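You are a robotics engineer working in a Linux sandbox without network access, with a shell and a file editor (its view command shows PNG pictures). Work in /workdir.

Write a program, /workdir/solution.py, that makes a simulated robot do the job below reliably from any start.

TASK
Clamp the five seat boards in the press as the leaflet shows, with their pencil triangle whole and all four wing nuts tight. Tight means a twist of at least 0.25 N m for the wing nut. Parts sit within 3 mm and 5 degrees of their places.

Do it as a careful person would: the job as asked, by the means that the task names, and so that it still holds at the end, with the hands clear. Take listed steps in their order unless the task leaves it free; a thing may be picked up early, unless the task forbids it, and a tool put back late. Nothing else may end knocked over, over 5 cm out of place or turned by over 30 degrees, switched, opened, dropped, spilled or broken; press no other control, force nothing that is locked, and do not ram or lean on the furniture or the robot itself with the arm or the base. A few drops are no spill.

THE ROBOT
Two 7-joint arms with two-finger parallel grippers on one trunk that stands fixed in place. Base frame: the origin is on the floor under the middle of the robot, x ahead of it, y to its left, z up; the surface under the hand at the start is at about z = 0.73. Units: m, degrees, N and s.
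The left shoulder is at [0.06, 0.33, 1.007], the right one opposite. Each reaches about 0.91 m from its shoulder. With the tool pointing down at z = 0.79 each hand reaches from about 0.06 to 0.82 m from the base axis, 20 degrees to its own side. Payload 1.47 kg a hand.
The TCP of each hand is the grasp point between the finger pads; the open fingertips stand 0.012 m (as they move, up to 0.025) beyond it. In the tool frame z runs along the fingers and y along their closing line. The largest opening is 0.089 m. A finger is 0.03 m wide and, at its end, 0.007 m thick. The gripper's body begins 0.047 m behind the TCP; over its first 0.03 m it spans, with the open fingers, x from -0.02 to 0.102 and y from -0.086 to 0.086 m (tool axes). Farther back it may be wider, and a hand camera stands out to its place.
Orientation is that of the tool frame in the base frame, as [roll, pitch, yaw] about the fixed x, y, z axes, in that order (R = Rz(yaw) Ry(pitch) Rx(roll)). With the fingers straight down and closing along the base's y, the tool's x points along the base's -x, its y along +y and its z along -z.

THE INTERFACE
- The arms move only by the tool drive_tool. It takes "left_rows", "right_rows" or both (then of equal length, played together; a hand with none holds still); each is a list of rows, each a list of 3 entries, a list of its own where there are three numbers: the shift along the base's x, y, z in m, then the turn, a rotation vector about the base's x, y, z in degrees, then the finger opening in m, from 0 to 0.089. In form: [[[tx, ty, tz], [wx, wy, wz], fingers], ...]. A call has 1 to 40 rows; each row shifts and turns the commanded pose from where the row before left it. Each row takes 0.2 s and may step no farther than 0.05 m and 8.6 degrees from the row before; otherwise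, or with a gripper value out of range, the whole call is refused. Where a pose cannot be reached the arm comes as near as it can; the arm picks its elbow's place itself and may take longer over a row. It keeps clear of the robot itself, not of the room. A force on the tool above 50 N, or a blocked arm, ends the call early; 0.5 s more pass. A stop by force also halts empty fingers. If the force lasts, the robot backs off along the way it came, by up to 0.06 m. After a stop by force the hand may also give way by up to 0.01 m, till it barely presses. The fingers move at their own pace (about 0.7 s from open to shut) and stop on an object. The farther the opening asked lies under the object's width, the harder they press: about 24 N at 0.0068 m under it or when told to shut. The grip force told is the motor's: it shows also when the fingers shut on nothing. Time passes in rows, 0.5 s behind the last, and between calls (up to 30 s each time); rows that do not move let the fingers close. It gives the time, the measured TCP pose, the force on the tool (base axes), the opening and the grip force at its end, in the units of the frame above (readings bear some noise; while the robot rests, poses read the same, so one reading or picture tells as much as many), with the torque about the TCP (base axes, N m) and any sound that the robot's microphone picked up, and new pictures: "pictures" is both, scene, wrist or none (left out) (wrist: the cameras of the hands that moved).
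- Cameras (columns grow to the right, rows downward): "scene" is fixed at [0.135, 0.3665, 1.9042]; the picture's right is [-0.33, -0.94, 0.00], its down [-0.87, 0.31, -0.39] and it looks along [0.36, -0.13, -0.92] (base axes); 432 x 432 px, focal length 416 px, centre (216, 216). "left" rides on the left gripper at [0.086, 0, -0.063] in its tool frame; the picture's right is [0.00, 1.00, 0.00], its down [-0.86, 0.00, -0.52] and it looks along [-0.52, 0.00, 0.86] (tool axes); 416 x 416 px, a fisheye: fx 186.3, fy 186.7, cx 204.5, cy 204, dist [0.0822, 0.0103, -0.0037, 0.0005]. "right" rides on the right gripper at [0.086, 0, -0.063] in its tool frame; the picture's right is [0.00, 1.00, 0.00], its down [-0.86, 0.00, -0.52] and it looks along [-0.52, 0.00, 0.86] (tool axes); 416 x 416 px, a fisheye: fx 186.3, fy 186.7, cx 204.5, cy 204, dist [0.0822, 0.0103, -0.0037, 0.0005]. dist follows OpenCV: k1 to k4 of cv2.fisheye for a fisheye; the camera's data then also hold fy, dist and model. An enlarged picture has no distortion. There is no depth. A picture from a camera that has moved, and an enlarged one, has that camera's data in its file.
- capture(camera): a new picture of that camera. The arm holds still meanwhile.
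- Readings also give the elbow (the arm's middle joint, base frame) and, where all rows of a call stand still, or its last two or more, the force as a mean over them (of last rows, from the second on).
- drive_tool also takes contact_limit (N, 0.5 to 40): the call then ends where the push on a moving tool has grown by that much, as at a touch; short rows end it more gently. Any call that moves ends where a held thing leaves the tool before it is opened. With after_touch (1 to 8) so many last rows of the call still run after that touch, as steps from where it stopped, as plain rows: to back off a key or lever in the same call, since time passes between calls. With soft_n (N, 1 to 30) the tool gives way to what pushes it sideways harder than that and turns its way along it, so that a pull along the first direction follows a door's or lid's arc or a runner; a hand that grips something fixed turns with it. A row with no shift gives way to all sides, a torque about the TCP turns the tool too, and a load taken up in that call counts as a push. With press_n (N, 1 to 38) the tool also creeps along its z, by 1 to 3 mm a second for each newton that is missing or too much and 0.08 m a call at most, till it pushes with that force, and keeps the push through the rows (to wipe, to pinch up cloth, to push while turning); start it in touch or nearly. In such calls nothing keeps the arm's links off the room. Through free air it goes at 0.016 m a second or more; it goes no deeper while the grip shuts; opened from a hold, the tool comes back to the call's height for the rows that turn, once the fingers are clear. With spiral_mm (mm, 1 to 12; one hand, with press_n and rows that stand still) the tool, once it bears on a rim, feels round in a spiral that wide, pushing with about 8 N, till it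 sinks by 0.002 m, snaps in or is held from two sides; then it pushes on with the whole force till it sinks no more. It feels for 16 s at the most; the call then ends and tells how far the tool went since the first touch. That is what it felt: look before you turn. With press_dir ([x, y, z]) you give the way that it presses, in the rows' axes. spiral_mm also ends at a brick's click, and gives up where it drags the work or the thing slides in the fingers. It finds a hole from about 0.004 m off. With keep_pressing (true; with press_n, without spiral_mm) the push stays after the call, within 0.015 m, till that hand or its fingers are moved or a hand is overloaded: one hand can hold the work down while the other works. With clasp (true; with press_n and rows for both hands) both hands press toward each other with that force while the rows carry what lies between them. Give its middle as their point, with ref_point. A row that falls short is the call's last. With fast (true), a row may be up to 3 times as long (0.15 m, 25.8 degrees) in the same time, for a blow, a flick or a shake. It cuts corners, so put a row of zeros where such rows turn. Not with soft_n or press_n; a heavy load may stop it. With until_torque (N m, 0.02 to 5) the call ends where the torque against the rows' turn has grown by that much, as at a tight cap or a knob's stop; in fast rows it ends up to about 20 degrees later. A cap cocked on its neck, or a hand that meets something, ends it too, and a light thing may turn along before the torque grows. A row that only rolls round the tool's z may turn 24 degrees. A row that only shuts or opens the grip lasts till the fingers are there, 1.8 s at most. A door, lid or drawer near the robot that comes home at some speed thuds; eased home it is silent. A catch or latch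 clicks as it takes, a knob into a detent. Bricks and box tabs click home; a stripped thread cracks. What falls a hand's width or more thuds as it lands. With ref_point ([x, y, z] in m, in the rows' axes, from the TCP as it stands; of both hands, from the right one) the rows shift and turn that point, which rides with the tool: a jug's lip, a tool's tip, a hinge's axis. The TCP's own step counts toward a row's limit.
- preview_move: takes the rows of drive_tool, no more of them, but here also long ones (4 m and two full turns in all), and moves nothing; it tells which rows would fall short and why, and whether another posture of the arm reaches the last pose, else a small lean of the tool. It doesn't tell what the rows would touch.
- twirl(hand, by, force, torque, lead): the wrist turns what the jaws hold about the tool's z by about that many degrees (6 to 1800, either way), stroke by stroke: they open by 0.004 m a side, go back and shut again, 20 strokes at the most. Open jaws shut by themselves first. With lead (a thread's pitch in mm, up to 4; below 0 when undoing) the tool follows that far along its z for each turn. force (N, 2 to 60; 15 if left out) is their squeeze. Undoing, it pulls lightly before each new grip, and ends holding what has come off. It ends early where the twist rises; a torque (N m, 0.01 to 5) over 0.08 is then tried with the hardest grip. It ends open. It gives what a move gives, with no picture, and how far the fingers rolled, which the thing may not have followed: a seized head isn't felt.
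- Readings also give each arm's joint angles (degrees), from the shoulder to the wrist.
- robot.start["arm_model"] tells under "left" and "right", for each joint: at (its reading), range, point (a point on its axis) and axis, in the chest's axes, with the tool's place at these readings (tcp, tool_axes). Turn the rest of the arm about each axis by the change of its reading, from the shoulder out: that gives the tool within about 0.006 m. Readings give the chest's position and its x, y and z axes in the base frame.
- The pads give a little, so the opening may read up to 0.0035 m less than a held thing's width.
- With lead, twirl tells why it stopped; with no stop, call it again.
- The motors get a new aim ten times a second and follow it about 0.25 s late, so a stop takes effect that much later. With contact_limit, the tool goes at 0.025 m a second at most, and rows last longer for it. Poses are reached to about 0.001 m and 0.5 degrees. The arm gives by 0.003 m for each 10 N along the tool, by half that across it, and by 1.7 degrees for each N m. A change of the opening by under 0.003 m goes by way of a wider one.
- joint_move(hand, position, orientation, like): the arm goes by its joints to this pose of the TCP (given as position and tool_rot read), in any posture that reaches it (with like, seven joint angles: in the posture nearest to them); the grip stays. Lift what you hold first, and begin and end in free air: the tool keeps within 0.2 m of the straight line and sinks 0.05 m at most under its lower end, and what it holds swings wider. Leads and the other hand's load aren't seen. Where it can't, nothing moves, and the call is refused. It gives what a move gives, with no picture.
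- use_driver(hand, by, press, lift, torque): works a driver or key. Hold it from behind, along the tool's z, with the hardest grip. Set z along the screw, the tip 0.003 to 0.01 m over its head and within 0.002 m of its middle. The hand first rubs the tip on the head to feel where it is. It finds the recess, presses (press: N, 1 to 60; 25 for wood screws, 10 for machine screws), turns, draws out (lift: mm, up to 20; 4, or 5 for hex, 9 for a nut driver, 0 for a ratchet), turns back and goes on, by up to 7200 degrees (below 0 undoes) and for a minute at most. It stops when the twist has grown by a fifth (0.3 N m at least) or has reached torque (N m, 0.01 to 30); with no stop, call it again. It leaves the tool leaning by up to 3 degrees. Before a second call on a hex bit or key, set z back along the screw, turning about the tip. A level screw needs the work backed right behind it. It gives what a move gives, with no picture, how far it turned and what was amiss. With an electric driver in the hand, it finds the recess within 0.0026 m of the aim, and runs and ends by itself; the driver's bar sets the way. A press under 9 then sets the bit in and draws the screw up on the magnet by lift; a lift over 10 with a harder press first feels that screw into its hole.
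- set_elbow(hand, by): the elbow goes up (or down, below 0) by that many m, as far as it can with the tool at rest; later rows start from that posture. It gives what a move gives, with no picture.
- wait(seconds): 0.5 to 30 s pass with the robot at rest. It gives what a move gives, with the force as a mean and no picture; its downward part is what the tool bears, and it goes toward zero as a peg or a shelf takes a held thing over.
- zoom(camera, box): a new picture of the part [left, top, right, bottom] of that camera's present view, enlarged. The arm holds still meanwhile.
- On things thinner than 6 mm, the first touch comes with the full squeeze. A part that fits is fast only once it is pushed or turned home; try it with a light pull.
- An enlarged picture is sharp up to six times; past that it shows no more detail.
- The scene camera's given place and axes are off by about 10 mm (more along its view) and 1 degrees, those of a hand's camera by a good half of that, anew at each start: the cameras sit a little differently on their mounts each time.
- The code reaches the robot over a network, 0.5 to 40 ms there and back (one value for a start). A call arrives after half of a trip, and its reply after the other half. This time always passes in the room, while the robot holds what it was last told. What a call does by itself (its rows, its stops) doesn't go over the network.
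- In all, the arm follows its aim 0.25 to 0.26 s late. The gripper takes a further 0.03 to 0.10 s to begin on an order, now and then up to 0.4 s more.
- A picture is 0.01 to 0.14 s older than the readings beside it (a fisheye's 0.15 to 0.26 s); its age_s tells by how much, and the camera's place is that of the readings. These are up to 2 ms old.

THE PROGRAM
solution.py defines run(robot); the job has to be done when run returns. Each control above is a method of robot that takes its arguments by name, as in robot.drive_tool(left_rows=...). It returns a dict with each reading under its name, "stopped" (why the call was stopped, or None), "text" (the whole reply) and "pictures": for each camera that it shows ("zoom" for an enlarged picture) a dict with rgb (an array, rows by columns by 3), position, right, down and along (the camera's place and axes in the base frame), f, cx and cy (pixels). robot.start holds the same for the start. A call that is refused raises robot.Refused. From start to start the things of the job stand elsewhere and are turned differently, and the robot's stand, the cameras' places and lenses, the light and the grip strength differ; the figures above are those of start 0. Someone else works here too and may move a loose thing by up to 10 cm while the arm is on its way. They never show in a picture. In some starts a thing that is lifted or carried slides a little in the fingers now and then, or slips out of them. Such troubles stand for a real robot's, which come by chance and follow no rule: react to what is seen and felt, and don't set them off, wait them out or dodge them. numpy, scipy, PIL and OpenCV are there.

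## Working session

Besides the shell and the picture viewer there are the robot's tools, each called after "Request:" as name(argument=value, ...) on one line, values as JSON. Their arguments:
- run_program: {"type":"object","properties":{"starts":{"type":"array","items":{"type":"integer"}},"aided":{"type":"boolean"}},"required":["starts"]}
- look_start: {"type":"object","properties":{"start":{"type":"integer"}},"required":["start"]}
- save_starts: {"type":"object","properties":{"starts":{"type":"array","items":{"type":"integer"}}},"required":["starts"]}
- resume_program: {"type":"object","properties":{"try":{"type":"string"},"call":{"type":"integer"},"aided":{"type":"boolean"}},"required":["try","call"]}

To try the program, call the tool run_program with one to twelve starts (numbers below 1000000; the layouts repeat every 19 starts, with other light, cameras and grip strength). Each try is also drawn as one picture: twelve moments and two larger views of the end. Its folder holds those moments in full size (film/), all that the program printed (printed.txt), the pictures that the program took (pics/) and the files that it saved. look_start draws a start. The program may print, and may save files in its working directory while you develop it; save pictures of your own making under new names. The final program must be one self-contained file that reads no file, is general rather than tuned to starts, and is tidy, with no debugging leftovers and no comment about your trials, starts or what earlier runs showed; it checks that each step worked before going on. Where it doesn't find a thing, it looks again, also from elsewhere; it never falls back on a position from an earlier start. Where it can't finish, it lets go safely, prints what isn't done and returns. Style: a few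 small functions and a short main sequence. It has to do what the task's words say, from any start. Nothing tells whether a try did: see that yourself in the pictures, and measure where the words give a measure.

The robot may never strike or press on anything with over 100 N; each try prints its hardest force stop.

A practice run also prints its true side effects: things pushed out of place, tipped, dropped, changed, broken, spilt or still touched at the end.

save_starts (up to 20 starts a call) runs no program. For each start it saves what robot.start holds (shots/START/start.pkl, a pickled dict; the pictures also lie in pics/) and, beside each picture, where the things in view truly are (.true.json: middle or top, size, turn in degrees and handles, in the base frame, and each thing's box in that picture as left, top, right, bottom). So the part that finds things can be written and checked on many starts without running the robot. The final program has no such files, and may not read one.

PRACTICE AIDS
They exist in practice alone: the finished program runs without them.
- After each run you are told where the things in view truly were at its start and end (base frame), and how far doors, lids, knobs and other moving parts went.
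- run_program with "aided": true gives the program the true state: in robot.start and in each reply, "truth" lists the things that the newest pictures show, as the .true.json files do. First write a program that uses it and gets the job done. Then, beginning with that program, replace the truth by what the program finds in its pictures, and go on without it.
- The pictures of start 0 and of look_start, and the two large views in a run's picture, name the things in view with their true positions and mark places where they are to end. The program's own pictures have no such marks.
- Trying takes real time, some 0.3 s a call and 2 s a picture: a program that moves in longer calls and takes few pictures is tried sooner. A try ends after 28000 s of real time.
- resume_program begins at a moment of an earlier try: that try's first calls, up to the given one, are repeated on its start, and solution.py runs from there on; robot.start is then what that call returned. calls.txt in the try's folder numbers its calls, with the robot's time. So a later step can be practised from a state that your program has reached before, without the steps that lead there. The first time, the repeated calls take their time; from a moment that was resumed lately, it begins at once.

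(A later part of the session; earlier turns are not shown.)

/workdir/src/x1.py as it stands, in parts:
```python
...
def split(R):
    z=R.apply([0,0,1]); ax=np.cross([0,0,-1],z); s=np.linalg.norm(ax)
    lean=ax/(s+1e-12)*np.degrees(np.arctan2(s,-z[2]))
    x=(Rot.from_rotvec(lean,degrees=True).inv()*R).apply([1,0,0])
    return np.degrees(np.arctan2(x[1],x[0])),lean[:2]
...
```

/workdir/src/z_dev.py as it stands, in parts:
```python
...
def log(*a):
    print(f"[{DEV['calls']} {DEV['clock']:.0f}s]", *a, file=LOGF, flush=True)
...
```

Request:
run_program(starts=[19,20,23,29,34,46,100,101,102,103,104,105], aided=true)

```text
start 19: the program ran to its end; ended at 356 s after 282 calls; force stops 0; side effects: none; picture: runs/020_start19/film.png
truly, at the start (base frame, m): seat board middle [0.654, 0.53, 0.74], turned 6.0 degrees; seat board middle [0.807, 0.587, 0.74], turned -3.0 degrees; seat board middle [0.404, 0.156, 0.74], turned -169.0 degrees; seat board middle [0.726, 0.535, 0.74], turned 180.0 degrees; seat board middle [0.467, 0.523, 0.74], turned -125.0 degrees; wedge block middle [0.908, -0.218, 0.753], turned 23.0 degrees; clamping bar middle [0.657, -0.031, 0.743], turned 0.0 degrees; clamping bar middle [0.74, -0.094, 0.743], turned 3.0 degrees; thick washer middle [0.759, -0.163, 0.734], turned 165.0 degrees; thick washer middle [0.454, -0.012, 0.734], turned -164.0 degrees; thick washer middle [0.42, -0.174, 0.734], turned -110.0 degrees; thick washer middle [0.584, -0.332, 0.734], turned -67.0 degrees; wing nut middle [0.333, -0.017, 0.741], turned 95.0 degrees; wing nut middle [0.61, -0.252, 0.741], turned -63.0 degrees; wing nut middle [0.492, -0.127, 0.741], turned 174.0 degrees; wing nut middle [0.398, -0.236, 0.741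], turned 53.0 degrees
truly, at the end (base frame, m): seat board middle [0.646, 0.298, 0.762], turned -90.0 degrees; seat board middle [0.646, 0.256, 0.762], turned -90.0 degrees; seat board middle [0.646, 0.212, 0.762], turned -90.0 degrees; seat board middle [0.645, 0.166, 0.762], turned -90.0 degrees; seat board middle [0.644, 0.124, 0.762], turned -90.0 degrees; wedge block middle [0.908, -0.218, 0.753], turned 23.0 degrees; clamping bar middle [0.657, -0.031, 0.743], turned 0.0 degrees; clamping bar middle [0.74, -0.094, 0.743], turned 3.0 degrees; thick washer middle [0.759, -0.163, 0.734], turned 165.0 degrees; thick washer middle [0.454, -0.012, 0.734], turned -164.0 degrees; thick washer middle [0.42, -0.174, 0.734], turned -110.0 degrees; thick washer middle [0.584, -0.332, 0.734], turned -67.0 degrees; wing nut middle [0.333, -0.017, 0.741], turned 95.0 degrees; wing nut middle [0.61, -0.252, 0.741], turned -63.0 degrees; wing nut middle [0.492, -0.127, 0.741], turned 174.0 degrees; wing nut middle [0.398, -0.236, 0.741], turned 53.0 degrees
T 5 the wedge is not where it was
lost

start 20: the program ran to its end; ended at 479 s after 341 calls; force stops 0; side effects: none; picture: runs/020_start20/film.png
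truly, at the start (base frame, m): seat board middle [0.669, 0.453, 0.74], turned -1.0 degrees; seat board middle [0.801, 0.498, 0.74], turned -173.0 degrees; seat board middle [0.385, 0.447, 0.74], turned -35.0 degrees; seat board middle [0.733, 0.472, 0.74], turned 180.0 degrees; seat board middle [0.567, 0.513, 0.74], turned -7.0 degrees; wedge block middle [0.733, -0.251, 0.753], turned 18.0 degrees; clamping bar middle [0.622, -0.081, 0.743], turned 5.0 degrees; clamping bar middle [0.664, -0.154, 0.743], turned 2.0 degrees; thick washer middle [0.357, 0.066, 0.734], turned 41.0 degrees; thick washer middle [0.532, -0.255, 0.734], turned -33.0 degrees; thick washer middle [0.55, -0.332, 0.734], turned -12.0 degrees; thick washer middle [0.879, -0.116, 0.734], turned -41.0 degrees; wing nut middle [0.622, -0.381, 0.741], turned -176.0 degrees; wing nut middle [0.622, -0.223, 0.741], turned -135.0 degrees; wing nut middle [0.32, -0.108, 0.741], turned -34.0 degrees; wing nut middle [0.841, -0.308, 0.741], turned -25.0 degrees
truly, at the end (base frame, m): seat board middle [0.645, 0.248, 0.762], turned -90.0 degrees; seat board middle [0.644, 0.206, 0.762], turned -90.0 degrees; seat board middle [0.645, 0.162, 0.762], turned -90.0 degrees; seat board middle [0.644, 0.116, 0.762], turned -90.0 degrees; seat board middle [0.644, 0.074, 0.762], turned -90.0 degrees; wedge block middle [0.646, 0.037, 0.775], turned 90.0 degrees; clamping bar middle [0.719, 0.146, 0.785], turned -90.0 degrees; clamping bar middle [0.664, -0.154, 0.743], turned 2.0 degrees; thick washer middle [0.357, 0.066, 0.734], turned 41.0 degrees; thick washer middle [0.532, -0.255, 0.734], turned -33.0 degrees; thick washer middle [0.55, -0.332, 0.734], turned -12.0 degrees; thick washer middle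 [0.879, -0.116, 0.734], turned -41.0 degrees; wing nut middle [0.622, -0.381, 0.741], turned -176.0 degrees; wing nut middle [0.622, -0.223, 0.741], turned -135.0 degrees; wing nut middle [0.32, -0.108, 0.741], turned -34.0 degrees; wing nut middle [0.841, -0.308, 0.741], turned -25.0 degrees
T 5 the wedge is not where it was
T 6 the bar is not where it was
T 6 the bar is not seen in its place

start 23: the program ran to its end; ended at 437 s after 339 calls; force stops 0; side effects: press caul1 is still touched; picture: runs/020_start23/film.png
truly, at the start (base frame, m): seat board middle [0.659, 0.411, 0.74], turned 0.0 degrees; seat board middle [0.839, 0.398, 0.74], turned -168.0 degrees; seat board middle [0.452, 0.335, 0.74], turned 37.0 degrees; seat board middle [0.74, 0.39, 0.74], turned -180.0 degrees; seat board middle [0.584, 0.373, 0.74], turned 2.0 degrees; wedge block middle [0.732, -0.469, 0.753], turned 59.0 degrees; clamping bar middle [0.646, -0.19, 0.743], turned 1.0 degrees; clamping bar middle [0.657, -0.247, 0.743], turned 0.0 degrees; thick washer middle [0.598, -0.338, 0.734], turned 70.0 degrees; thick washer middle [0.438, -0.033, 0.734], turned -37.0 degrees; thick washer middle [0.405, -0.096, 0.734], turned -172.0 degrees; thick washer middle [0.731, -0.349, 0.734], turned 135.0 degrees; wing nut middle [0.331, -0.092, 0.741], turned -6.0 degrees; wing nut middle [0.906, -0.289, 0.741], turned 9.0 degrees; wing nut middle [0.652, -0.331, 0.741], turned 44.0 degrees; wing nut middle [0.371, -0.384, 0.741], turned 67.0 degrees
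truly, at the end (base frame, m): seat board middle [0.644, 0.148, 0.762], turned -90.0 degrees; seat board middle [0.645, 0.106, 0.762], turned -90.0 degrees; seat board middle [0.644, 0.062, 0.762], turned -90.0 degrees; seat board middle [0.646, 0.016, 0.762], turned -90.0 degrees; seat board middle [0.645, -0.026, 0.762], turned -90.0 degrees; wedge block middle [0.646, -0.064, 0.775], turned 90.0 degrees; clamping bar middle [0.646, -0.19, 0.743], turned 1.0 degrees; clamping bar middle [0.644, 0.06, 0.834], turned 50.0 degrees; thick washer middle [0.598, -0.338, 0.734], turned 70.0 degrees; thick washer middle [0.438, -0.033, 0.734], turned -37.0 degrees; thick washer middle [0.405, -0.096, 0.734], turned -172.0 degrees; thick washer middle [0.731, -0.349, 0.734], turned 135.0 degrees; wing nut middle [0.331, -0.092, 0.741], turned -6.0 degrees; wing nut middle [0.906, -0.289, 0.741], turned 9.0 degrees; wing nut middle [0.652, -0.331, 0.741], turned 44.0 degrees; leaflet middle [0.929, 0.047, 0.863], turned -90.0 degrees
T 6 the right hand falls short of its goal
ERR still holding

start 29: the program ran to its end; ended at 500 s after 371 calls; force stops 0; side effects: none; picture: runs/020_start29/film.png
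truly, at the start (base frame, m): seat board middle [0.66, 0.411, 0.74], turned -2.0 degrees; seat board middle [0.834, 0.453, 0.74], turned -166.0 degrees; seat board middle [0.398, 0.466, 0.74], turned -28.0 degrees; seat board middle [0.733, 0.434, 0.74], turned -180.0 degrees; seat board middle [0.546, 0.4, 0.74], turned -5.0 degrees; wedge block middle [0.709, -0.394, 0.753], turned 62.0 degrees; clamping bar middle [0.656, -0.146, 0.743], turned 2.0 degrees; clamping bar middle [0.647, -0.205, 0.743], turned 0.0 degrees; thick washer middle [0.437, -0.255, 0.734], turned 9.0 degrees; thick washer middle [0.486, -0.289, 0.734], turned 34.0 degrees; thick washer middle [0.595, -0.364, 0.734], turned 144.0 degrees; thick washer middle [0.482, -0.392, 0.734], turned 146.0 degrees; wing nut middle [0.544, -0.411, 0.741], turned 93.0 degrees; wing nut middle [0.348, -0.023, 0.741], turned 105.0 degrees; wing nut middle [0.777, -0.294, 0.741], turned 55.0 degrees; wing nut middle [0.613, -0.422, 0.741], turned 123.0 degrees
truly, at the end (base frame, m): seat board middle [0.645, 0.198, 0.762], turned -90.0 degrees; seat board middle [0.644, 0.156, 0.762], turned -90.0 degrees; seat board middle [0.645, 0.112, 0.762], turned -90.0 degrees; seat board middle [0.645, 0.066, 0.762], turned -90.0 degrees; seat board middle [0.644, 0.024, 0.762], turned -90.0 degrees; wedge block middle [0.647, -0.014, 0.775], turned 90.0 degrees; clamping bar middle [0.72, 0.096, 0.785], turned -90.0 degrees; clamping bar middle [0.647, -0.205, 0.743], turned 0.0 degrees; thick washer middle [0.437, -0.255, 0.734], turned 9.0 degrees; thick washer middle [0.486, -0.289, 0.734], turned 34.0 degrees; thick washer middle [0.595, -0.364, 0.734], turned 144.0 degrees; thick washer middle [0.482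, -0.392, 0.734], turned 146.0 degrees; wing nut middle [0.544, -0.411, 0.741], turned 93.0 degrees; wing nut middle [0.348, -0.023, 0.741], turned 105.0 degrees; wing nut middle [0.777, -0.294, 0.741], turned 55.0 degrees; wing nut middle [0.613, -0.422, 0.741], turned 123.0 degrees
T 1 the left hand was stopped: stopped in row 20 (left hand): the held thi
T 3 the board 4 has moved
T 6 the bar is not seen in its place

start 34: the program ran to its end; ended at 212 s after 197 calls; force stops 0; side effects: none; picture: runs/020_start34/film.png
truly, at the start (base frame, m): seat board middle [0.453, 0.482, 0.74], turned -147.0 degrees; seat board middle [0.819, 0.497, 0.74], turned -170.0 degrees; seat board middle [0.403, 0.228, 0.74], turned -169.0 degrees; seat board middle [0.73, 0.458, 0.74], turned -171.0 degrees; seat board middle [0.601, 0.473, 0.74], turned 10.0 degrees; wedge block middle [0.901, -0.128, 0.753], turned 47.0 degrees; clamping bar middle [0.668, -0.092, 0.743], turned -2.0 degrees; clamping bar middle [0.657, -0.147, 0.743], turned 0.0 degrees; thick washer middle [0.318, -0.046, 0.734], turned -71.0 degrees; thick washer middle [0.643, -0.341, 0.734], turned 56.0 degrees; thick washer middle [0.813, -0.318, 0.734], turned -175.0 degrees; thick washer middle [0.72, -0.228, 0.734], turned 7.0 degrees; wing nut middle [0.423, 0.032, 0.741], turned 123.0 degrees; wing nut middle [0.739, -0.352, 0.741], turned -165.0 degrees; wing nut middle [0.558, -0.21, 0.741], turned -118.0 degrees; wing nut middle [0.324, -0.151, 0.741], turned 125.0 degrees
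truly, at the end (base frame, m): seat board middle [0.645, 0.248, 0.762], turned -90.0 degrees; seat board middle [0.775, 0.488, 0.74], turned -173.0 degrees; seat board middle [0.403, 0.228, 0.74], turned -169.0 degrees; seat board middle [0.73, 0.458, 0.74], turned -171.0 degrees; seat board middle [0.601, 0.473, 0.74], turned 10.0 degrees; wedge block middle [0.901, -0.128, 0.753], turned 47.0 degrees; clamping bar middle [0.668, -0.092, 0.743], turned -2.0 degrees; clamping bar middle [0.657, -0.147, 0.743], turned 0.0 degrees; thick washer middle [0.318, -0.046, 0.734], turned -71.0 degrees; thick washer middle [0.643, -0.341, 0.734], turned 56.0 degrees; thick washer middle [0.813, -0.318, 0.734], turned -175.0 degrees; thick washer middle [0.72, -0.228, 0.734], turned 7.0 degrees; wing nut middle [0.423, 0.032, 0.741], turned 123.0 degrees; wing nut middle [0.739, -0.352, 0.741], turned -165.0 degrees; wing nut middle [0.558, -0.21, 0.741], turned -118.0 degrees; wing nut middle [0.324, -0.151, 0.741], turned 125.0 degrees
T 1 no board 2 is found within reach

start 46: the program ran to its end; ended at 442 s after 310 calls; force stops 0; side effects: none; picture: runs/020_start46/film.png
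truly, at the start (base frame, m): seat board middle [0.735, 0.513, 0.74], turned 3.0 degrees; seat board middle [0.917, 0.45, 0.74], turned -95.0 degrees; seat board middle [0.554, 0.509, 0.74], turned -8.0 degrees; seat board middle [0.655, 0.523, 0.74], turned -172.0 degrees; seat board middle [0.386, 0.41, 0.74], turned -141.0 degrees; wedge block middle [0.797, -0.373, 0.753], turned -87.0 degrees; clamping bar middle [0.63, -0.075, 0.743], turned -1.0 degrees; clamping bar middle [0.695, -0.171, 0.743], turned -4.0 degrees; thick washer middle [0.506, -0.244, 0.734], turned 56.0 degrees; thick washer middle [0.413, -0.058, 0.734], turned -122.0 degrees; thick washer middle [0.424, -0.282, 0.734], turned -126.0 degrees; thick washer middle [0.906, -0.164, 0.734], turned 13.0 degrees; wing nut middle [0.515, 0.08, 0.741], turned 42.0 degrees; wing nut middle [0.766, -0.225, 0.741], turned 172.0 degrees; wing nut middle [0.686, -0.262, 0.741], turned -140.0 degrees; wing nut middle [0.563, -0.38, 0.741], turned -75.0 degrees
truly, at the end (base frame, m): seat board middle [0.695, 0.248, 0.762], turned -90.0 degrees; seat board middle [0.696, 0.206, 0.762], turned -90.0 degrees; seat board middle [0.695, 0.162, 0.762], turned -90.0 degrees; seat board middle [0.695, 0.116, 0.762], turned -90.0 degrees; seat board middle [0.695, 0.074, 0.762], turned -90.0 degrees; wedge block middle [0.696, 0.037, 0.775], turned -90.0 degrees; clamping bar middle [0.63, -0.075, 0.743], turned -1.0 degrees; clamping bar middle [0.77, 0.146, 0.785], turned -90.0 degrees; thick washer middle [0.506, -0.244, 0.734], turned 56.0 degrees; thick washer middle [0.413, -0.058, 0.734], turned -122.0 degrees; thick washer middle [0.424, -0.282, 0.734], turned -126.0 degrees; thick washer middle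 [0.906, -0.164, 0.734], turned 13.0 degrees; wing nut middle [0.515, 0.08, 0.741], turned 42.0 degrees; wing nut middle [0.766, -0.225, 0.741], turned 172.0 degrees; wing nut middle [0.686, -0.262, 0.741], turned -140.0 degrees; wing nut middle [0.563, -0.38, 0.741], turned -75.0 degrees
T 6 the bar is not seen in its place

start 100: the program ran to its end; ended at 288 s after 218 calls; force stops 0; side effects: none; picture: runs/020_start100/film.png
truly, at the start (base frame, m): seat board middle [0.617, 0.489, 0.74], turned 173.0 degrees; seat board middle [0.86, 0.516, 0.74], turned -47.0 degrees; seat board middle [0.523, 0.483, 0.74], turned 3.0 degrees; seat board middle [0.71, 0.478, 0.74], turned -173.0 degrees; seat board middle [0.427, 0.338, 0.74], turned 170.0 degrees; wedge block middle [0.889, -0.222, 0.753], turned 34.0 degrees; clamping bar middle [0.719, -0.086, 0.743], turned 4.0 degrees; clamping bar middle [0.657, -0.147, 0.743], turned 0.0 degrees; thick washer middle [0.317, -0.103, 0.734], turned -138.0 degrees; thick washer middle [0.762, -0.228, 0.734], turned -168.0 degrees; thick washer middle [0.383, -0.235, 0.734], turned 143.0 degrees; thick washer middle [0.473, -0.081, 0.734], turned 97.0 degrees; wing nut middle [0.428, 0.151, 0.741], turned -39.0 degrees; wing nut middle [0.476, -0.354, 0.741], turned 178.0 degrees; wing nut middle [0.693, -0.243, 0.741], turned -34.0 degrees; wing nut middle [0.567, -0.224, 0.741], turned 168.0 degrees
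truly, at the end (base frame, m): seat board middle [0.644, 0.248, 0.762], turned -90.0 degrees; seat board middle [0.635, 0.469, 0.74], turned -5.0 degrees; seat board middle [0.482, 0.034, 0.744], turned 8.0 degrees; seat board middle [0.71, 0.478, 0.74], turned -173.0 degrees; seat board middle [0.427, 0.338, 0.74], turned 170.0 degrees; wedge block middle [0.431, -0.177, 0.753], turned 64.0 degrees; clamping bar middle [0.719, -0.086, 0.743], turned 4.0 degrees; clamping bar middle [0.657, -0.147, 0.743], turned 0.0 degrees; thick washer middle [0.317, -0.103, 0.734], turned -138.0 degrees; thick washer middle [0.762, -0.228, 0.734], turned -168.0 degrees; thick washer middle [0.383, -0.235, 0.734], turned 143.0 degrees; thick washer middle [0.473, -0.081, 0.734], turned 97.0 degrees; wing nut middle [0.421, 0.155, 0.741], turned -30.0 degrees; wing nut middle [0.476, -0.354, 0.741], turned 178.0 degrees; wing nut middle [0.693, -0.243, 0.741], turned -34.0 degrees; wing nut middle [0.567, -0.224, 0.741], turned 168.0 degrees
ERR the right hand was stopped: stopped in row 2 (right hand): the arm was blocked (arm near the robot's body); the commanded pose is now the measured one

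start 101: the program ran to its end; ended at 941 s after 614 calls; force stops 0; side effects: none; picture: runs/020_start101/film.png
truly, at the start (base frame, m): seat board middle [0.655, 0.531, 0.74], turned 4.0 degrees; seat board middle [0.834, 0.54, 0.74], turned 176.0 degrees; seat board middle [0.344, 0.474, 0.74], turned 159.0 degrees; seat board middle [0.748, 0.546, 0.74], turned 180.0 degrees; seat board middle [0.568, 0.536, 0.74], turned -5.0 degrees; wedge block middle [0.802, -0.302, 0.753], turned -163.0 degrees; clamping bar middle [0.622, -0.031, 0.743], turned -7.0 degrees; clamping bar middle [0.697, -0.11, 0.743], turned 2.0 degrees; thick washer middle [0.686, -0.344, 0.734], turned -55.0 degrees; thick washer middle [0.443, -0.124, 0.734], turned -76.0 degrees; thick washer middle [0.747, -0.198, 0.734], turned 8.0 degrees; thick washer middle [0.839, -0.056, 0.734], turned 178.0 degrees; wing nut middle [0.681, -0.202, 0.741], turned -148.0 degrees; wing nut middle [0.392, 0.085, 0.741], turned -86.0 degrees; wing nut middle [0.725, -0.263, 0.741], turned -78.0 degrees; wing nut middle [0.608, -0.216, 0.741], turned -64.0 degrees
truly, at the end (base frame, m): seat board middle [0.646, 0.298, 0.762], turned -90.0 degrees; seat board middle [0.645, 0.256, 0.762], turned -90.0 degrees; seat board middle [0.646, 0.212, 0.762], turned -90.0 degrees; seat board middle [0.647, 0.14, 0.768], turned -89.0 degrees; seat board middle [0.453, 0.23, 0.74], turned -180.0 degrees; wedge block middle [0.424, 0.018, 0.753], turned -13.0 degrees; clamping bar middle [0.644, 0.158, 0.791], turned -69.0 degrees; clamping bar middle [0.331, 0.095, 0.743], turned 74.0 degrees; thick washer middle [0.57, 0.044, 0.756], turned 62.0 degrees; thick washer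 middle [0.711, 0.513, 0.742], turned 96.0 degrees; thick washer middle [0.74, -0.009, 0.734], turned 160.0 degrees; thick washer middle [0.839, -0.056, 0.734], turned 178.0 degrees; wing nut middle [0.688, -0.033, 0.741], turned 37.0 degrees; wing nut middle [0.572, 0.396, 0.737], turned -34.0 degrees; wing nut middle [0.598, -0.019, 0.741], turned 63.0 degrees; wing nut middle [0.404, 0.078, 0.741], turned 4.0 degrees
done 940.9

start 102: the program ran to its end; ended at 913 s after 661 calls; force stops 0; side effects: none; picture: runs/020_start102/film.png
truly, at the start (base frame, m): seat board middle [0.614, 0.504, 0.74], turned -142.0 degrees; seat board middle [0.811, 0.481, 0.74], turned -176.0 degrees; seat board middle [0.457, 0.328, 0.74], turned -178.0 degrees; seat board middle [0.906, 0.509, 0.74], turned 14.0 degrees; seat board middle [0.745, 0.541, 0.74], turned -178.0 degrees; wedge block middle [0.916, -0.182, 0.753], turned -61.0 degrees; clamping bar middle [0.648, -0.072, 0.743], turned -4.0 degrees; clamping bar middle [0.663, -0.15, 0.743], turned 1.0 degrees; thick washer middle [0.398, 0.044, 0.734], turned 134.0 degrees; thick washer middle [0.385, -0.245, 0.734], turned 81.0 degrees; thick washer middle [0.565, -0.275, 0.734], turned -101.0 degrees; thick washer middle [0.475, 0.001, 0.734], turned 69.0 degrees; wing nut middle [0.711, -0.258, 0.741], turned 72.0 degrees; wing nut middle [0.461, -0.153, 0.741], turned 65.0 degrees; wing nut middle [0.662, -0.324, 0.741], turned 110.0 degrees; wing nut middle [0.551, -0.396, 0.741], turned -166.0 degrees
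truly, at the end (base frame, m): seat board middle [0.645, 0.248, 0.762], turned -90.0 degrees; seat board middle [0.645, 0.206, 0.762], turned -90.0 degrees; seat board middle [0.646, 0.162, 0.762], turned -90.0 degrees; seat board middle [0.646, 0.115, 0.762], turned -90.0 degrees; seat board middle [0.466, 0.144, 0.74], turned -14.0 degrees; wedge block middle [0.404, -0.015, 0.753], turned -69.0 degrees; clamping bar middle [0.696, 0.166, 0.785], turned -91.0 degrees; clamping bar middle [0.333, 0.031, 0.743], turned 75.0 degrees; thick washer middle [0.487, -0.058, 0.734], turned -107.0 degrees; thick washer middle [0.385, -0.245, 0.734], turned 81.0 degrees; thick washer middle [0.676, -0.046, 0.734], turned -90.0 degrees; thick washer middle [0.473, 0.002, 0.734], turned 64.0 degrees; wing nut middle [0.711, -0.258, 0.741], turned 72.0 degrees; wing nut middle [0.72, 0.299, 0.824], turned -150.0 degrees; wing nut middle [0.544, -0.189, 0.741], turned -171.0 degrees; wing nut middle [0.503, -0.026, 0.741], turned -85.0 degrees
done 912.8

start 103: the program ran to its end; ended at 336 s after 264 calls; force stops 0; side effects: none; picture: runs/020_start103/film.png
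truly, at the start (base frame, m): seat board middle [0.735, 0.513, 0.74], turned 3.0 degrees; seat board middle [0.917, 0.45, 0.74], turned -95.0 degrees; seat board middle [0.554, 0.509, 0.74], turned -8.0 degrees; seat board middle [0.655, 0.523, 0.74], turned -172.0 degrees; seat board middle [0.386, 0.41, 0.74], turned -141.0 degrees; wedge block middle [0.797, -0.373, 0.753], turned -87.0 degrees; clamping bar middle [0.63, -0.075, 0.743], turned -1.0 degrees; clamping bar middle [0.695, -0.171, 0.743], turned -4.0 degrees; thick washer middle [0.506, -0.244, 0.734], turned 56.0 degrees; thick washer middle [0.413, -0.058, 0.734], turned -122.0 degrees; thick washer middle [0.424, -0.282, 0.734], turned -126.0 degrees; thick washer middle [0.906, -0.164, 0.734], turned 13.0 degrees; wing nut middle [0.515, 0.08, 0.741], turned 42.0 degrees; wing nut middle [0.766, -0.225, 0.741], turned 172.0 degrees; wing nut middle [0.686, -0.262, 0.741], turned -140.0 degrees; wing nut middle [0.563, -0.38, 0.741], turned -75.0 degrees
truly, at the end (base frame, m): seat board middle [0.695, 0.248, 0.762], turned -90.0 degrees; seat board middle [0.695, 0.206, 0.762], turned -90.0 degrees; seat board middle [0.695, 0.162, 0.762], turned -90.0 degrees; seat board middle [0.694, 0.116, 0.762], turned -90.0 degrees; seat board middle [0.694, 0.057, 0.762], turned -90.0 degrees; wedge block middle [0.797, -0.373, 0.753], turned -87.0 degrees; clamping bar middle [0.63, -0.075, 0.743], turned -1.0 degrees; clamping bar middle [0.695, -0.171, 0.743], turned -4.0 degrees; thick washer middle [0.506, -0.244, 0.734], turned 56.0 degrees; thick washer middle [0.413, -0.058, 0.734], turned -122.0 degrees; thick washer middle [0.424, -0.282, 0.734], turned -126.0 degrees; thick washer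 middle [0.906, -0.164, 0.734], turned 13.0 degrees; wing nut middle [0.515, 0.08, 0.741], turned 42.0 degrees; wing nut middle [0.766, -0.225, 0.741], turned 172.0 degrees; wing nut middle [0.686, -0.262, 0.741], turned -140.0 degrees; wing nut middle [0.563, -0.38, 0.741], turned -75.0 degrees
T 4 the board 5 is not seen in its place

start 104: the program ran to its end; ended at 375 s after 298 calls; force stops 0; side effects: none; picture: runs/020_start104/film.png
truly, at the start (base frame, m): seat board middle [0.655, 0.304, 0.74], turned 3.0 degrees; seat board middle [0.836, 0.332, 0.74], turned -161.0 degrees; seat board middle [0.449, 0.347, 0.74], turned -35.0 degrees; seat board middle [0.725, 0.326, 0.74], turned -180.0 degrees; seat board middle [0.587, 0.322, 0.74], turned 0.0 degrees; wedge block middle [0.866, -0.365, 0.753], turned -149.0 degrees; clamping bar middle [0.655, -0.223, 0.743], turned -1.0 degrees; clamping bar middle [0.702, -0.287, 0.743], turned -1.0 degrees; thick washer middle [0.605, -0.36, 0.734], turned -76.0 degrees; thick washer middle [0.58, -0.431, 0.734], turned -35.0 degrees; thick washer middle [0.46, -0.121, 0.734], turned 149.0 degrees; thick washer middle [0.359, -0.245, 0.734], turned -68.0 degrees; wing nut middle [0.779, -0.468, 0.741], turned 42.0 degrees; wing nut middle [0.418, -0.506, 0.741], turned -34.0 degrees; wing nut middle [0.559, -0.503, 0.741], turned -98.0 degrees; wing nut middle [0.498, -0.344, 0.741], turned 47.0 degrees
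truly, at the end (base frame, m): seat board middle [0.645, 0.098, 0.762], turned -90.0 degrees; seat board middle [0.645, 0.056, 0.762], turned -90.0 degrees; seat board middle [0.645, 0.012, 0.762], turned -90.0 degrees; seat board middle [0.645, -0.035, 0.762], turned -90.0 degrees; seat board middle [0.645, -0.081, 0.762], turned -90.0 degrees; wedge block middle [0.866, -0.365, 0.753], turned -149.0 degrees; clamping bar middle [0.655, -0.223, 0.743], turned -1.0 degrees; clamping bar middle [0.702, -0.287, 0.743], turned -1.0 degrees; thick washer middle [0.605, -0.36, 0.734], turned -76.0 degrees; thick washer middle [0.58, -0.431, 0.734], turned -35.0 degrees; thick washer middle [0.46, -0.121, 0.734], turned 149.0 degrees; thick washer middle [0.359, -0.245, 0.734], turned -68.0 degrees; wing nut middle [0.779, -0.468, 0.741], turned 42.0 degrees; wing nut middle [0.418, -0.506, 0.741], turned -34.0 degrees; wing nut middle [0.559, -0.503, 0.741], turned -98.0 degrees; wing nut middle [0.498, -0.344, 0.741], turned 47.0 degrees
T 4 board 5 does not slide home

start 105: the program ran to its end; ended at 198 s after 161 calls; force stops 0; side effects: none; picture: runs/020_start105/film.png
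truly, at the start (base frame, m): seat board middle [0.66, 0.411, 0.74], turned -2.0 degrees; seat board middle [0.834, 0.453, 0.74], turned -166.0 degrees; seat board middle [0.398, 0.466, 0.74], turned -28.0 degrees; seat board middle [0.733, 0.434, 0.74], turned -180.0 degrees; seat board middle [0.546, 0.4, 0.74], turned -5.0 degrees; wedge block middle [0.709, -0.394, 0.753], turned 62.0 degrees; clamping bar middle [0.656, -0.146, 0.743], turned 2.0 degrees; clamping bar middle [0.647, -0.205, 0.743], turned 0.0 degrees; thick washer middle [0.437, -0.255, 0.734], turned 9.0 degrees; thick washer middle [0.486, -0.289, 0.734], turned 34.0 degrees; thick washer middle [0.595, -0.364, 0.734], turned 144.0 degrees; thick washer middle [0.482, -0.392, 0.734], turned 146.0 degrees; wing nut middle [0.544, -0.411, 0.741], turned 93.0 degrees; wing nut middle [0.348, -0.023, 0.741], turned 105.0 degrees; wing nut middle [0.777, -0.294, 0.741], turned 55.0 degrees; wing nut middle [0.613, -0.422, 0.741], turned 123.0 degrees
truly, at the end (base frame, m): seat board middle [0.644, 0.198, 0.762], turned -90.0 degrees; seat board middle [0.788, 0.444, 0.74], turned -161.0 degrees; seat board middle [0.398, 0.466, 0.74], turned -28.0 degrees; seat board middle [0.459, 0.202, 0.74], turned 0.0 degrees; seat board middle [0.546, 0.4, 0.74], turned -5.0 degrees; wedge block middle [0.709, -0.394, 0.753], turned 62.0 degrees; clamping bar middle [0.656, -0.146, 0.743], turned 2.0 degrees; clamping bar middle [0.647, -0.205, 0.743], turned 0.0 degrees; thick washer middle [0.437, -0.255, 0.734], turned 9.0 degrees; thick washer middle [0.486, -0.289, 0.734], turned 34.0 degrees; thick washer middle [0.595, -0.364, 0.734], turned 144.0 degrees; thick washer middle [0.482, -0.392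, 0.734], turned 146.0 degrees; wing nut middle [0.544, -0.411, 0.741], turned 93.0 degrees; wing nut middle [0.348, -0.023, 0.741], turned 105.0 degrees; wing nut middle [0.777, -0.294, 0.741], turned 55.0 degrees; wing nut middle [0.613, -0.422, 0.741], turned 123.0 degrees
T 1 the board 2 is not where it was
T 1 the board 2 did not come along
```

```bash
cd /workdir; cat > tr.sh <<'E'
#!/bin/bash
# tr.sh run nBefore : lines before each TROUBLE
grep -v -E "examine|UNWIND|   ->" runs/$1/log.txt | grep -B${2:-5} -E "TROUBLE|Error|Trouble:" | sed 's/ tilt 0.0//g; s/stopped in row \([0-9]*\) ([a-z]* hand): /r\1 /; s/; the commanded.*//; s/\(TROUBLE[^[]*\)\[.*/\1/' | cut -c1-${3:-190}
E
chmod +x tr.sh; for s in 19 20 23 29 34 46; do echo "== $s"; ./tr.sh 020_start$s 5; done
```

```text
== 19
[271 337s] sighted True board 5 1.00 [643.8, 124.1, 752.0] yaw 0.5
[271 337s]    gap [-1.8, 0.8, 0.0]
[271 337s] STEP 5 set_wedge
[271 337s] RELAY wedge left pitch 47 at [28.8, -0.0, 56.3] open 0.048 skew 0 from [538.3, 57.3, 730.0] yaw 87.7 [460.0, 160.0, 730.0] yaw 120.0
[273 341s] sighted False wedge 0.24 [537.6, 61.3, 730.0] yaw 90.0
[273 341s] TROUBLE the wedge is not where it was 
== 20
[274 374s] sighted True board 5 1.00 [644.1, 73.8, 752.0] yaw 0.1
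[274 374s]    gap [-0.7, 0.6, 0.0]
[274 374s] STEP 5 set_wedge
[274 374s] TAKE wedge right pitch 0 at [-0.0, -0.0, 52.4] open 0.048 skew 0 from [732.3, -251.7, 730.0] yaw 107.7 [644.8, 36.2, 752.0] yaw 180.0
[279 385s] sighted False wedge 0.00 [739.9, -251.9, 730.0] yaw 103.4
[279 385s] TROUBLE the wedge is not where it was 
--
[302 414s]    lowered [1.4, 0.0, 0.0] [-1.6 -0.5  4.3]
[305 416s] sighted True wedge 0.96 [645.9, 37.0, 752.0] yaw -179.9
[305 416s] STEP 6 lay_bar
[305 416s] TAKE bar left pitch 16 at [30.5, 0.0, 41.9] open 0.048 skew 0 from [661.1, -77.9, 730.0] yaw 4.6 [719.9, 146.2, 772.0] yaw -90.0
[311 427s] sighted False bar 0.54 [667.0, -76.7, 730.0] yaw 4.7
[311 427s] TROUBLE the bar is not where it was 
--
[330 452s] sighted True bar 0.90 [621.4, -80.8, 730.0] yaw 4.6
[335 471s]    in hand 1.0 [-0.0, -1.9, -1.3] [-0.   -0.34 -0.  ] moved 0.6 bar 1.00 [720.9, 144.4, 840.0] yaw -90.2 tilt 0.4
[337 477s]    stop: r19 touch; the 
[337 477s]    lowered [-0.5, 0.7, 0.1] [ 1.6  0.  -0.2]
[341 479s] sighted False bar 0.00 [720.3, 146.0, 772.0] yaw -90.1
[341 479s] TROUBLE the bar is not seen in its place 
== 23
[334 435s]    NOTE right hand out of reach, approached as far as the arm can: row 1 (row 1: the arm is stretched; short by 0.01 m and 5.0 degrees)
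[336 435s]    in hand 0.92 [3.2, 3.6, -9.8] [-0.   -0.16  0.  ] moved 4.5 bar 0.92 [647.1, 63.3, 818.5] yaw 49.1 tilt 0.4
[337 436s]    NOTE right hand out of reach, approached as far as the arm can: row 1 (row 1: the arm is stretched; short by 0.011 m and 6.0 degrees)
[338 436s]    NOTE right hand out of reach, approached as far as the arm can: row 1 (row 1: the arm is stretched; short by 0.011 m and 5.0 degrees)
[339 437s]    NOTE right hand out of reach, approached as far as the arm can: row 1 (row 1: the arm is stretched; short by 0.011 m and 5.0 degrees)
[339 437s] TROUBLE the right hand falls short of its goal 
--
  File "solution.py", line 1174, in bring
    self.hand.settle(self.tool_for(pose))
    ~~~~~~~~~~~~~~~~^^^^^^^^^^^^^^^^^^^^^
  File "solution.py", line 298, in settle
    raise Trouble(f"the {self.name} hand falls short of its goal")
<run_path>.Trouble: the right hand falls short of its goal
--

Traceback (most recent call last):
  File "solution.py", line 1655, in run
    ok = recover(bench)
  File "solution.py", line 1620, in recover
    raise RuntimeError('still holding')
RuntimeError: still holding
== 29
[161 190s] sighted True board 2 1.00 [746.4, 437.7, 730.0] yaw -76.5
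[161 190s] TAKE board 2 left pitch 0 at [0.0, 0.0, 32.1] open 0.054 skew 0 from [746.4, 437.7, 730.0] yaw -76.5 [645.2, 131.4, 752.0] yaw -0.1
[165 195s] sighted True board 2 1.00 [746.4, 437.8, 730.0] yaw -76.5
[170 198s] sighted True board 2 1.00 [746.2, 437.8, 730.0] yaw -76.5
[172 204s]    stop: r20 the held thing left the tool
[172 204s] TROUBLE the left hand was stopped: r20 the held thing left the tool
--
[251 308s]    gap [-0.2, 0.5, 0.0]
[251 308s] STEP 3 lay_board
[251 308s] TAKE board 4 right pitch 0 at [0.0, 0.0, 31.6] open 0.058 skew 0 from [460.7, 201.0, 730.0] yaw 90.2 [645.1, 41.4, 752.0] yaw -0.1
[258 322s] sighted True board 4 1.00 [461.5, 199.8, 730.0] yaw 89.9
[263 326s] sighted False board 4 0.00 [459.2, 199.3, 730.0] yaw 92.0
[263 326s] TROUBLE the board 4 has moved 
--
[359 473s] sighted True bar 0.92 [655.0, -145.6, 730.0] yaw 1.9
[365 492s]    in hand 0.96 [-0.0, -3.9, -1.1] [ 0.   -1.19  0.  ] moved 0.7 bar 0.96 [721.0, 92.7, 839.7] yaw -90.2 tilt 1.2
[367 498s]    stop: r19 touch; the 
[367 498s]    lowered [-0.3, 0.2, 0.1] [ 0.7 -0.1 -0.6]
[371 500s] sighted False bar 0.00 [721.2, 96.6, 772.0] yaw -90.3
[371 500s] TROUBLE the bar is not seen in its place 
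== 34
[190 204s] sighted True board 2 1.00 [819.1, 497.0, 730.0] yaw -80.3
[192 207s]    stop: r7 touch; the c
[192 207s]    touch [-0.0, 0.5, -0.4] [-1.3  0.3 -0.9]
[193 210s]    dragged [-44.7, -9.2, -0.4] [1.8 1.  7.5]
[197 212s] sighted True board 2 0.84 [774.7, 488.7, 730.0] yaw -82.8
[197 212s] TROUBLE no board 2 is found within reach 
== 46
[298 409s] sighted True bar 0.91 [694.9, -170.5, 730.0] yaw 176.4
[304 434s]    in hand 0.89 [-0.0, -0.1, 1.4] [-0.   -0.78  0.  ] moved 0.4 bar 0.89 [770.9, 145.3, 842.9] yaw 90.1 tilt 0.8
[306 440s]    stop: r18 touch; the 
[306 440s]    lowered [-0.6, 0.3, 0.6] [ 0.5  0.7 -1.8]
[310 442s] sighted False bar 0.00 [770.4, 146.1, 772.0] yaw 90.1
[310 442s] TROUBLE the bar is not seen in its place 
```

```bash
cd /workdir && for s in 103 104 105; do echo "== $s"; ./tr.sh 020_start$s 7; done; echo == 100; tail -32 runs/020_start100/log.txt | grep -v examine | cut -c1-170 | head -24; tail -3 runs/020_start100/joints.txt
```

```text
== 103
[241 310s] TAKE board 5 left pitch 0 at [0.0, 0.0, 36.2] open 0.062 skew 0 from [385.0, 410.0, 730.0] yaw -51.3 [694.3, 57.0, 752.0] yaw -0.1
[245 314s] sighted True board 5 1.00 [385.0, 410.9, 730.0] yaw -51.4
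[250 317s] sighted True board 5 1.00 [385.3, 410.5, 730.0] yaw -51.4
[256 329s]    in hand 0.99 [0.4, -0.0, -0.7] [ 0.  -0.7 -0. ] moved 0.6 board 5 0.99 [701.3, 55.6, 795.1] yaw -0.5 tilt 3.4
[259 334s]    stop: r4 touch; the c
[259 334s]    lowered [0.8, -0.1, 0.2] [0.8 0.1 0.3]
[264 336s] sighted False board 5 0.64 [695.7, 55.9, 752.0] yaw -0.4
[264 336s] TROUBLE the board 5 is not seen in its place 
== 104
[284 358s] sighted True board 5 1.00 [645.2, -81.8, 752.0] yaw 0.2
[284 358s]    gap [-0.2, -5.5, 0.0]
[286 363s]    pushed [-1.2, 3.3, 0.6] [ 1.1  0.5 -0.3]
[291 366s] sighted True board 5 0.82 [645.4, -81.6, 752.0] yaw 0.4
[291 366s]    gap [-0.1, -5.2, 0.0]
[293 372s]    pushed [-0.2, 3.6, -0.4] [-0.6  0.  -0.7]
[298 375s] sighted True board 5 1.00 [644.6, -81.8, 752.0] yaw 0.3
[298 375s] TROUBLE board 5 does not slide home 
== 105
[126 155s] sighted True board 4 1.00 [732.9, 433.7, 730.0] yaw -90.1
[132 172s]    in hand 1.0 [0.0, 0.1, 0.5] [-0.   -0.06  0.  ] moved 0.6 board 4 1.00 [461.3, 198.9, 758.0] yaw 90.4 tilt 0.3
[134 174s]    stop: r5 touch; the c
[134 174s]    lowered [-0.4, 2.2, 0.1] [-0.5  0.5 -0.1]
[139 176s] sighted True board 4 1.00 [459.9, 202.3, 730.0] yaw 90.2
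[139 176s] DRAG board 2 [834.6, 452.5, 730.0] yaw -76.4 [-49.4, -7.8, 0.0] 24.0
[144 181s] sighted False board 2 0.58 [833.9, 452.9, 730.0] yaw -76.2
[144 181s] TROUBLE the board 2 is not where it was 
[150 187s] survey left [0.8346 0.4525 0.73  ] 0 16
[150 187s] DRAG board 2 [834.4, 452.6, 730.0] yaw -76.3 [-49.4, -7.8, 0.0] 24.0
[154 191s] sighted True board 2 0.67 [834.1, 453.0, 730.0] yaw -76.2
[156 194s]    stop: r6 touch; the c
[156 194s]    touch [-0.2, 1.7, -0.5] [-0.3  0.2  1. ]
[157 197s]    dragged [-46.1, -6.8, -0.3] [ 1.8 -0.5  5.8]
[161 198s] sighted False board 2 0.62 [788.3, 444.7, 730.0] yaw -71.4
[161 198s] TROUBLE the board 2 did not come along 
== 100
               ~~~~~~~~~~~~^^^^^^^^^^^^^^^^^^^^^
  File "solution.py", line 1257, in bring_nearer
    relay(bench, plan)
    ~~~~~^^^^^^^^^^^^^
  File "solution.py", line 1249, in relay
    set_down(hold, plan.goal)
    ~~~~~~~~^^^^^^^^^^^^^^^^^
  File "solution.py", line 1190, in set_down
    hold.bring(goal.shifted(0.008 * Z))
    ~~~~~~~~~~^^^^^^^^^^^^^^^^^^^^^^^^^
  File "solution.py", line 1171, in bring
    travel(self.bench, self.hand, self.tool_for(pose.shifted(above * Z)), None, self.part, self.held)
    ~~~~~~^^^^^^^^^^^^^^^^^^^^^^^^^^^^^^^^^^^^^^^^^^^^^^^^^^^^^^^^^^^^^^^^^^^^^^^^^^^^^^^^^^^^^^^^^^^
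  File "solution.py", line 789, in travel
    hand.move(*way, goal, step=1.2 * step)
    ~~~~~~~~~^^^^^^^^^^^^^^^^^^^^^^^^^^^^^
  File "solution.py", line 285, in move
    raise Trouble(f"the {self.name} hand was stopped: {self.stopped}")
<run_path>.Trouble: the right hand was stopped: the held thing left the tool (forced)

During handling of the above exception, another exception occurred:

Traceback (most recent call last):
  File "solution.py", line 1655, in run
216 right [0.4205, -0.1596, 0.8077] [180.0, -40.1, 56.9] [-72.4, 37.7, 86.7, 165.1, 23.1, -17.1, -76.8] 0.0
217 right [0.4205, -0.1596, 0.8077] [180.0, -40.1, 56.9] [-72.4, 37.7, 86.7, 165.1, 23.1, -17.1, -76.8] 0.0098
218 right [0.4209, -0.1595, 0.8082] [180.0, -40.1, 57.0] [-72.6, 37.5, 86.9, 165.2, 22.6, -16.9, -76.3] 0.0098
```

```bash
cd /workdir && grep "examine wedge" runs/020_start19/log.txt | cut -c1-100; grep "examine bar" runs/020_start20/log.txt | cut -c1-100; cat > fitm.py <<'E'
import cv2, glob, sys, numpy as np
args=[a for a in sys.argv[1:] if ':' in a]; S=float(([a for a in sys.argv[1:] if ':' not in a] or [0.75])[0])
tiles=[]
for a in args:
    f=glob.glob(f'runs/{a.split(":")[0]}/fits/{int(a.split(":")[1]):04d}*')[0]; im=cv2.imread(f)
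    for k in range(im.shape[1]//416):
        t=cv2.resize(im[:,416*k:416*k+416],None,fx=S,fy=S,interpolation=cv2.INTER_AREA)
        if k==0: cv2.putText(t,a.split('start')[1]+' '+f.split('_')[-1][:-4],(3,14),0,.5,(255,255,255),2)
        tiles.append(t)
n=int(1260/tiles[0].shape[1])
while len(tiles)%n: tiles.append(tiles[0]*0)
cv2.imwrite('m.png',np.vstack([np.hstack(tiles[k:k+n]) for k in range(0,len(tiles),n)]))
E
python fitm.py 020_start20:279 020_start20:311 020_start20:341 020_start29:371 020_start46:310 020_start29:263
```

```text
[72 96s] examine wedge 0.79 [538.3, 57.3, 730.0] yaw 87.7 tilt 0.0
[67 91s] examine bar 0.35 [536.1, -156.8, 730.0] yaw 1.4 tilt 0.0
[69 91s] examine bar 0.44 [570.5, -84.8, 730.0] yaw 4.5 tilt 0.0
[80 98s] examine bar 1.00 [663.4, -154.2, 730.0] yaw 1.5 tilt 0.0
[81 98s] examine bar 0.78 [661.6, -78.1, 730.0] yaw 4.5 tilt 0.0
[320 439s] examine bar 1.00 [621.4, -81.1, 730.0] yaw 4.6 tilt 0.0
```

View /workdir/m.png

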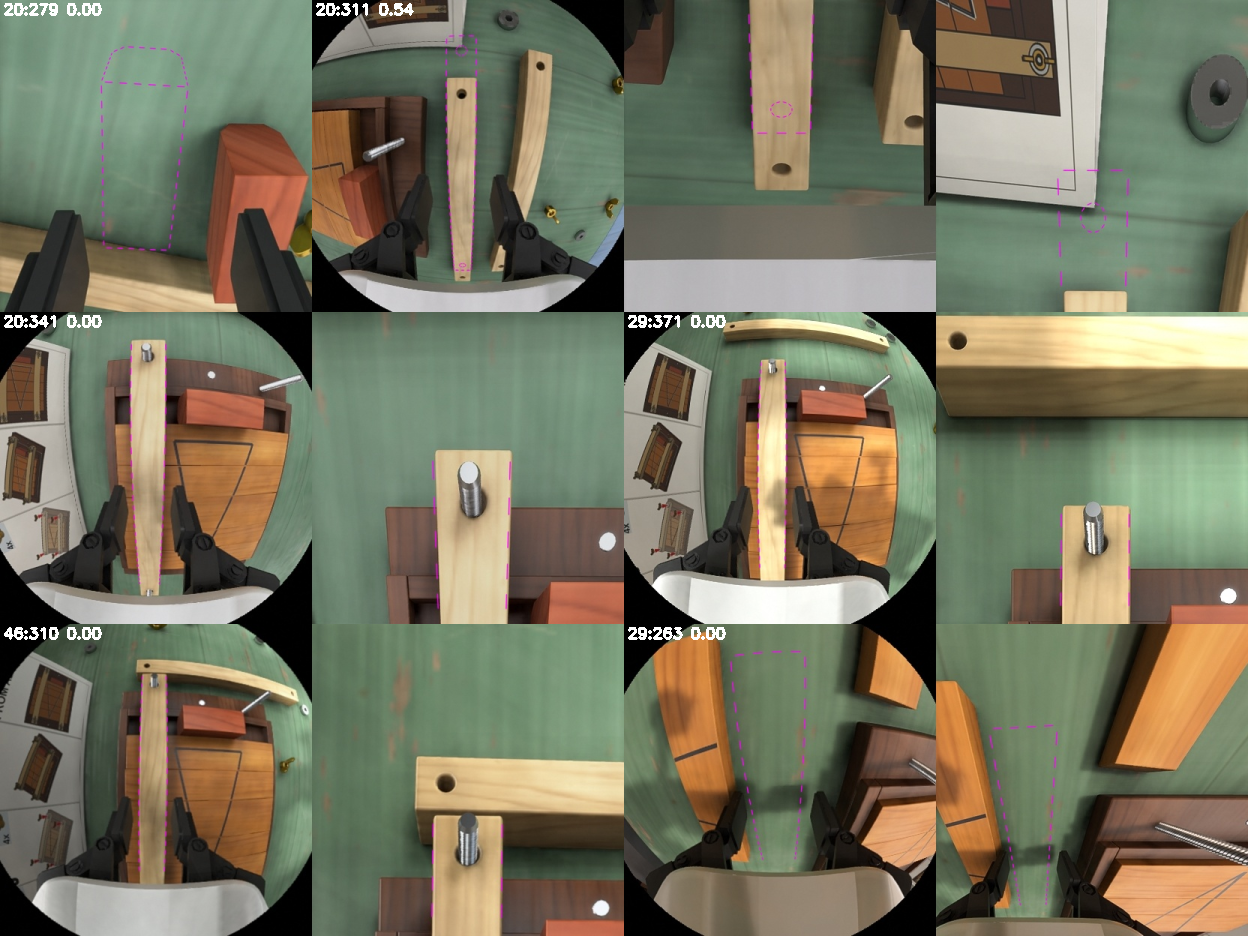

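```bash
cd /workdir && grep -v examine runs/020_start23/log.txt | sed -n '/STEP 6/,/TROUBLE/p' | cut -c1-200 | head -12; grep -E "^33[0-9] " runs/020_start23/joints.txt; echo; grep -v examine runs/020_start34/log.txt | sed -n '/STEP 1/,/TROUBLE/p' | grep -E "RELAY|DRAG|TAKE" | cut -c1-200;  grep -E "^28[56] " runs/020_start104/joints.txt; python fitm.py 020_start103:264 020_start105:144 020_start105:161 020_start19:72
```

```text
[322 410s] STEP 6 lay_bar
[322 410s] TAKE bar right pitch 32 at [-2.6, 0.0, 43.2] open 0.048 skew 0 from [657.5, -247.0, 730.0] yaw -0.2 tilt 0.0 [720.1, 47.0, 772.0] yaw 90.0 tilt 0.0
[326 413s] sighted True bar 0.91 [656.2, -246.7, 730.0] yaw -0.1 tilt 0.0
[330 416s] sighted True bar 0.90 [655.8, -247.0, 730.0] yaw -0.1 tilt 0.0
[333 434s]    NOTE right hand out of reach, approached as far as the arm can: row 35 (row 35: the arm is stretched; short by 0.009 m and 2.0 degrees)
[334 435s]    NOTE right hand out of reach, approached as far as the arm can: row 1 (row 1: the arm is stretched; short by 0.01 m and 5.0 degrees)
[336 435s]    in hand 0.92 [3.2, 3.6, -9.8] [-0.   -0.16  0.  ] moved 4.5 bar 0.92 [647.1, 63.3, 818.5] yaw 49.1 tilt 0.4
[337 436s]    NOTE right hand out of reach, approached as far as the arm can: row 1 (row 1: the arm is stretched; short by 0.011 m and 6.0 degrees)
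[338 436s]    NOTE right hand out of reach, approached as far as the arm can: row 1 (row 1: the arm is stretched; short by 0.011 m and 5.0 degrees)
[339 437s]    NOTE right hand out of reach, approached as far as the arm can: row 1 (row 1: the arm is stretched; short by 0.011 m and 5.0 degrees)
[339 437s] TROUBLE the right hand falls short of its goal ['    ~~~~~~~~~~^^^^^^^^^^^^^^^^^^^^^^^^^^^^^^^^^^^^^^^^^^^^^^^^^^^^^^^^^^', '  File "solution.py", line 1174, in bring', '    self.hand.settl
331 right [0.6541, -0.2472, 0.7735] [-180.0, -32.0, -0.3] [18.7, 32.8, -15.8, 122.5, -34.6, -7.6, 43.6] 0.03
332 right [0.3955, -0.2193, 0.801] [-180.0, -31.7, 59.9] [12.9, 13.4, -27.0, 151.4, -97.9, -36.5, 30.5] 0.03
333 right [0.6419, 0.0596, 0.8714] [179.7, -32.1, 48.8] [39.6, 69.5, -46.8, 33.3, -117.9, -60.1, 141.6] 0.03
334 right [0.6427, 0.0586, 0.8718] [179.7, -31.9, 49.3] [37.6, 71.7, -47.7, 27.8, -117.4, -62.0, 143.5] 0.03
337 right [0.6426, 0.0588, 0.8716] [179.7, -32.0, 49.8] [37.4, 71.8, -47.5, 27.6, -117.2, -62.1, 143.0] 0.03
338 right [0.6425, 0.0575, 0.8717] [-179.9, -31.9, 49.4] [38.9, 73.1, -57.1, 29.0, -107.1, -64.5, 141.0] 0.03
339 right [0.6421, 0.058, 0.8709] [180.0, -31.9, 50.0] [39.5, 74.0, -61.6, 29.2, -102.3, -65.7, 139.8] 0.03

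[186 200s] DRAG board 2 [819.4, 497.1, 730.0] yaw -80.2 tilt 0.0 [-48.8, -10.7, 0.0] 16.0
285 left [0.648, -0.128, 0.8122] [179.7, -16.0, -89.7] [12.3, 74.8, 58.6, 46.9, -46.2, 66.9, -41.2] 0.0
286 left [0.6444, -0.1136, 0.7944] [180.0, -15.6, -89.8] [8.1, 73.7, 57.8, 54.5, -46.8, 63.0, -40.0] 0.0
```

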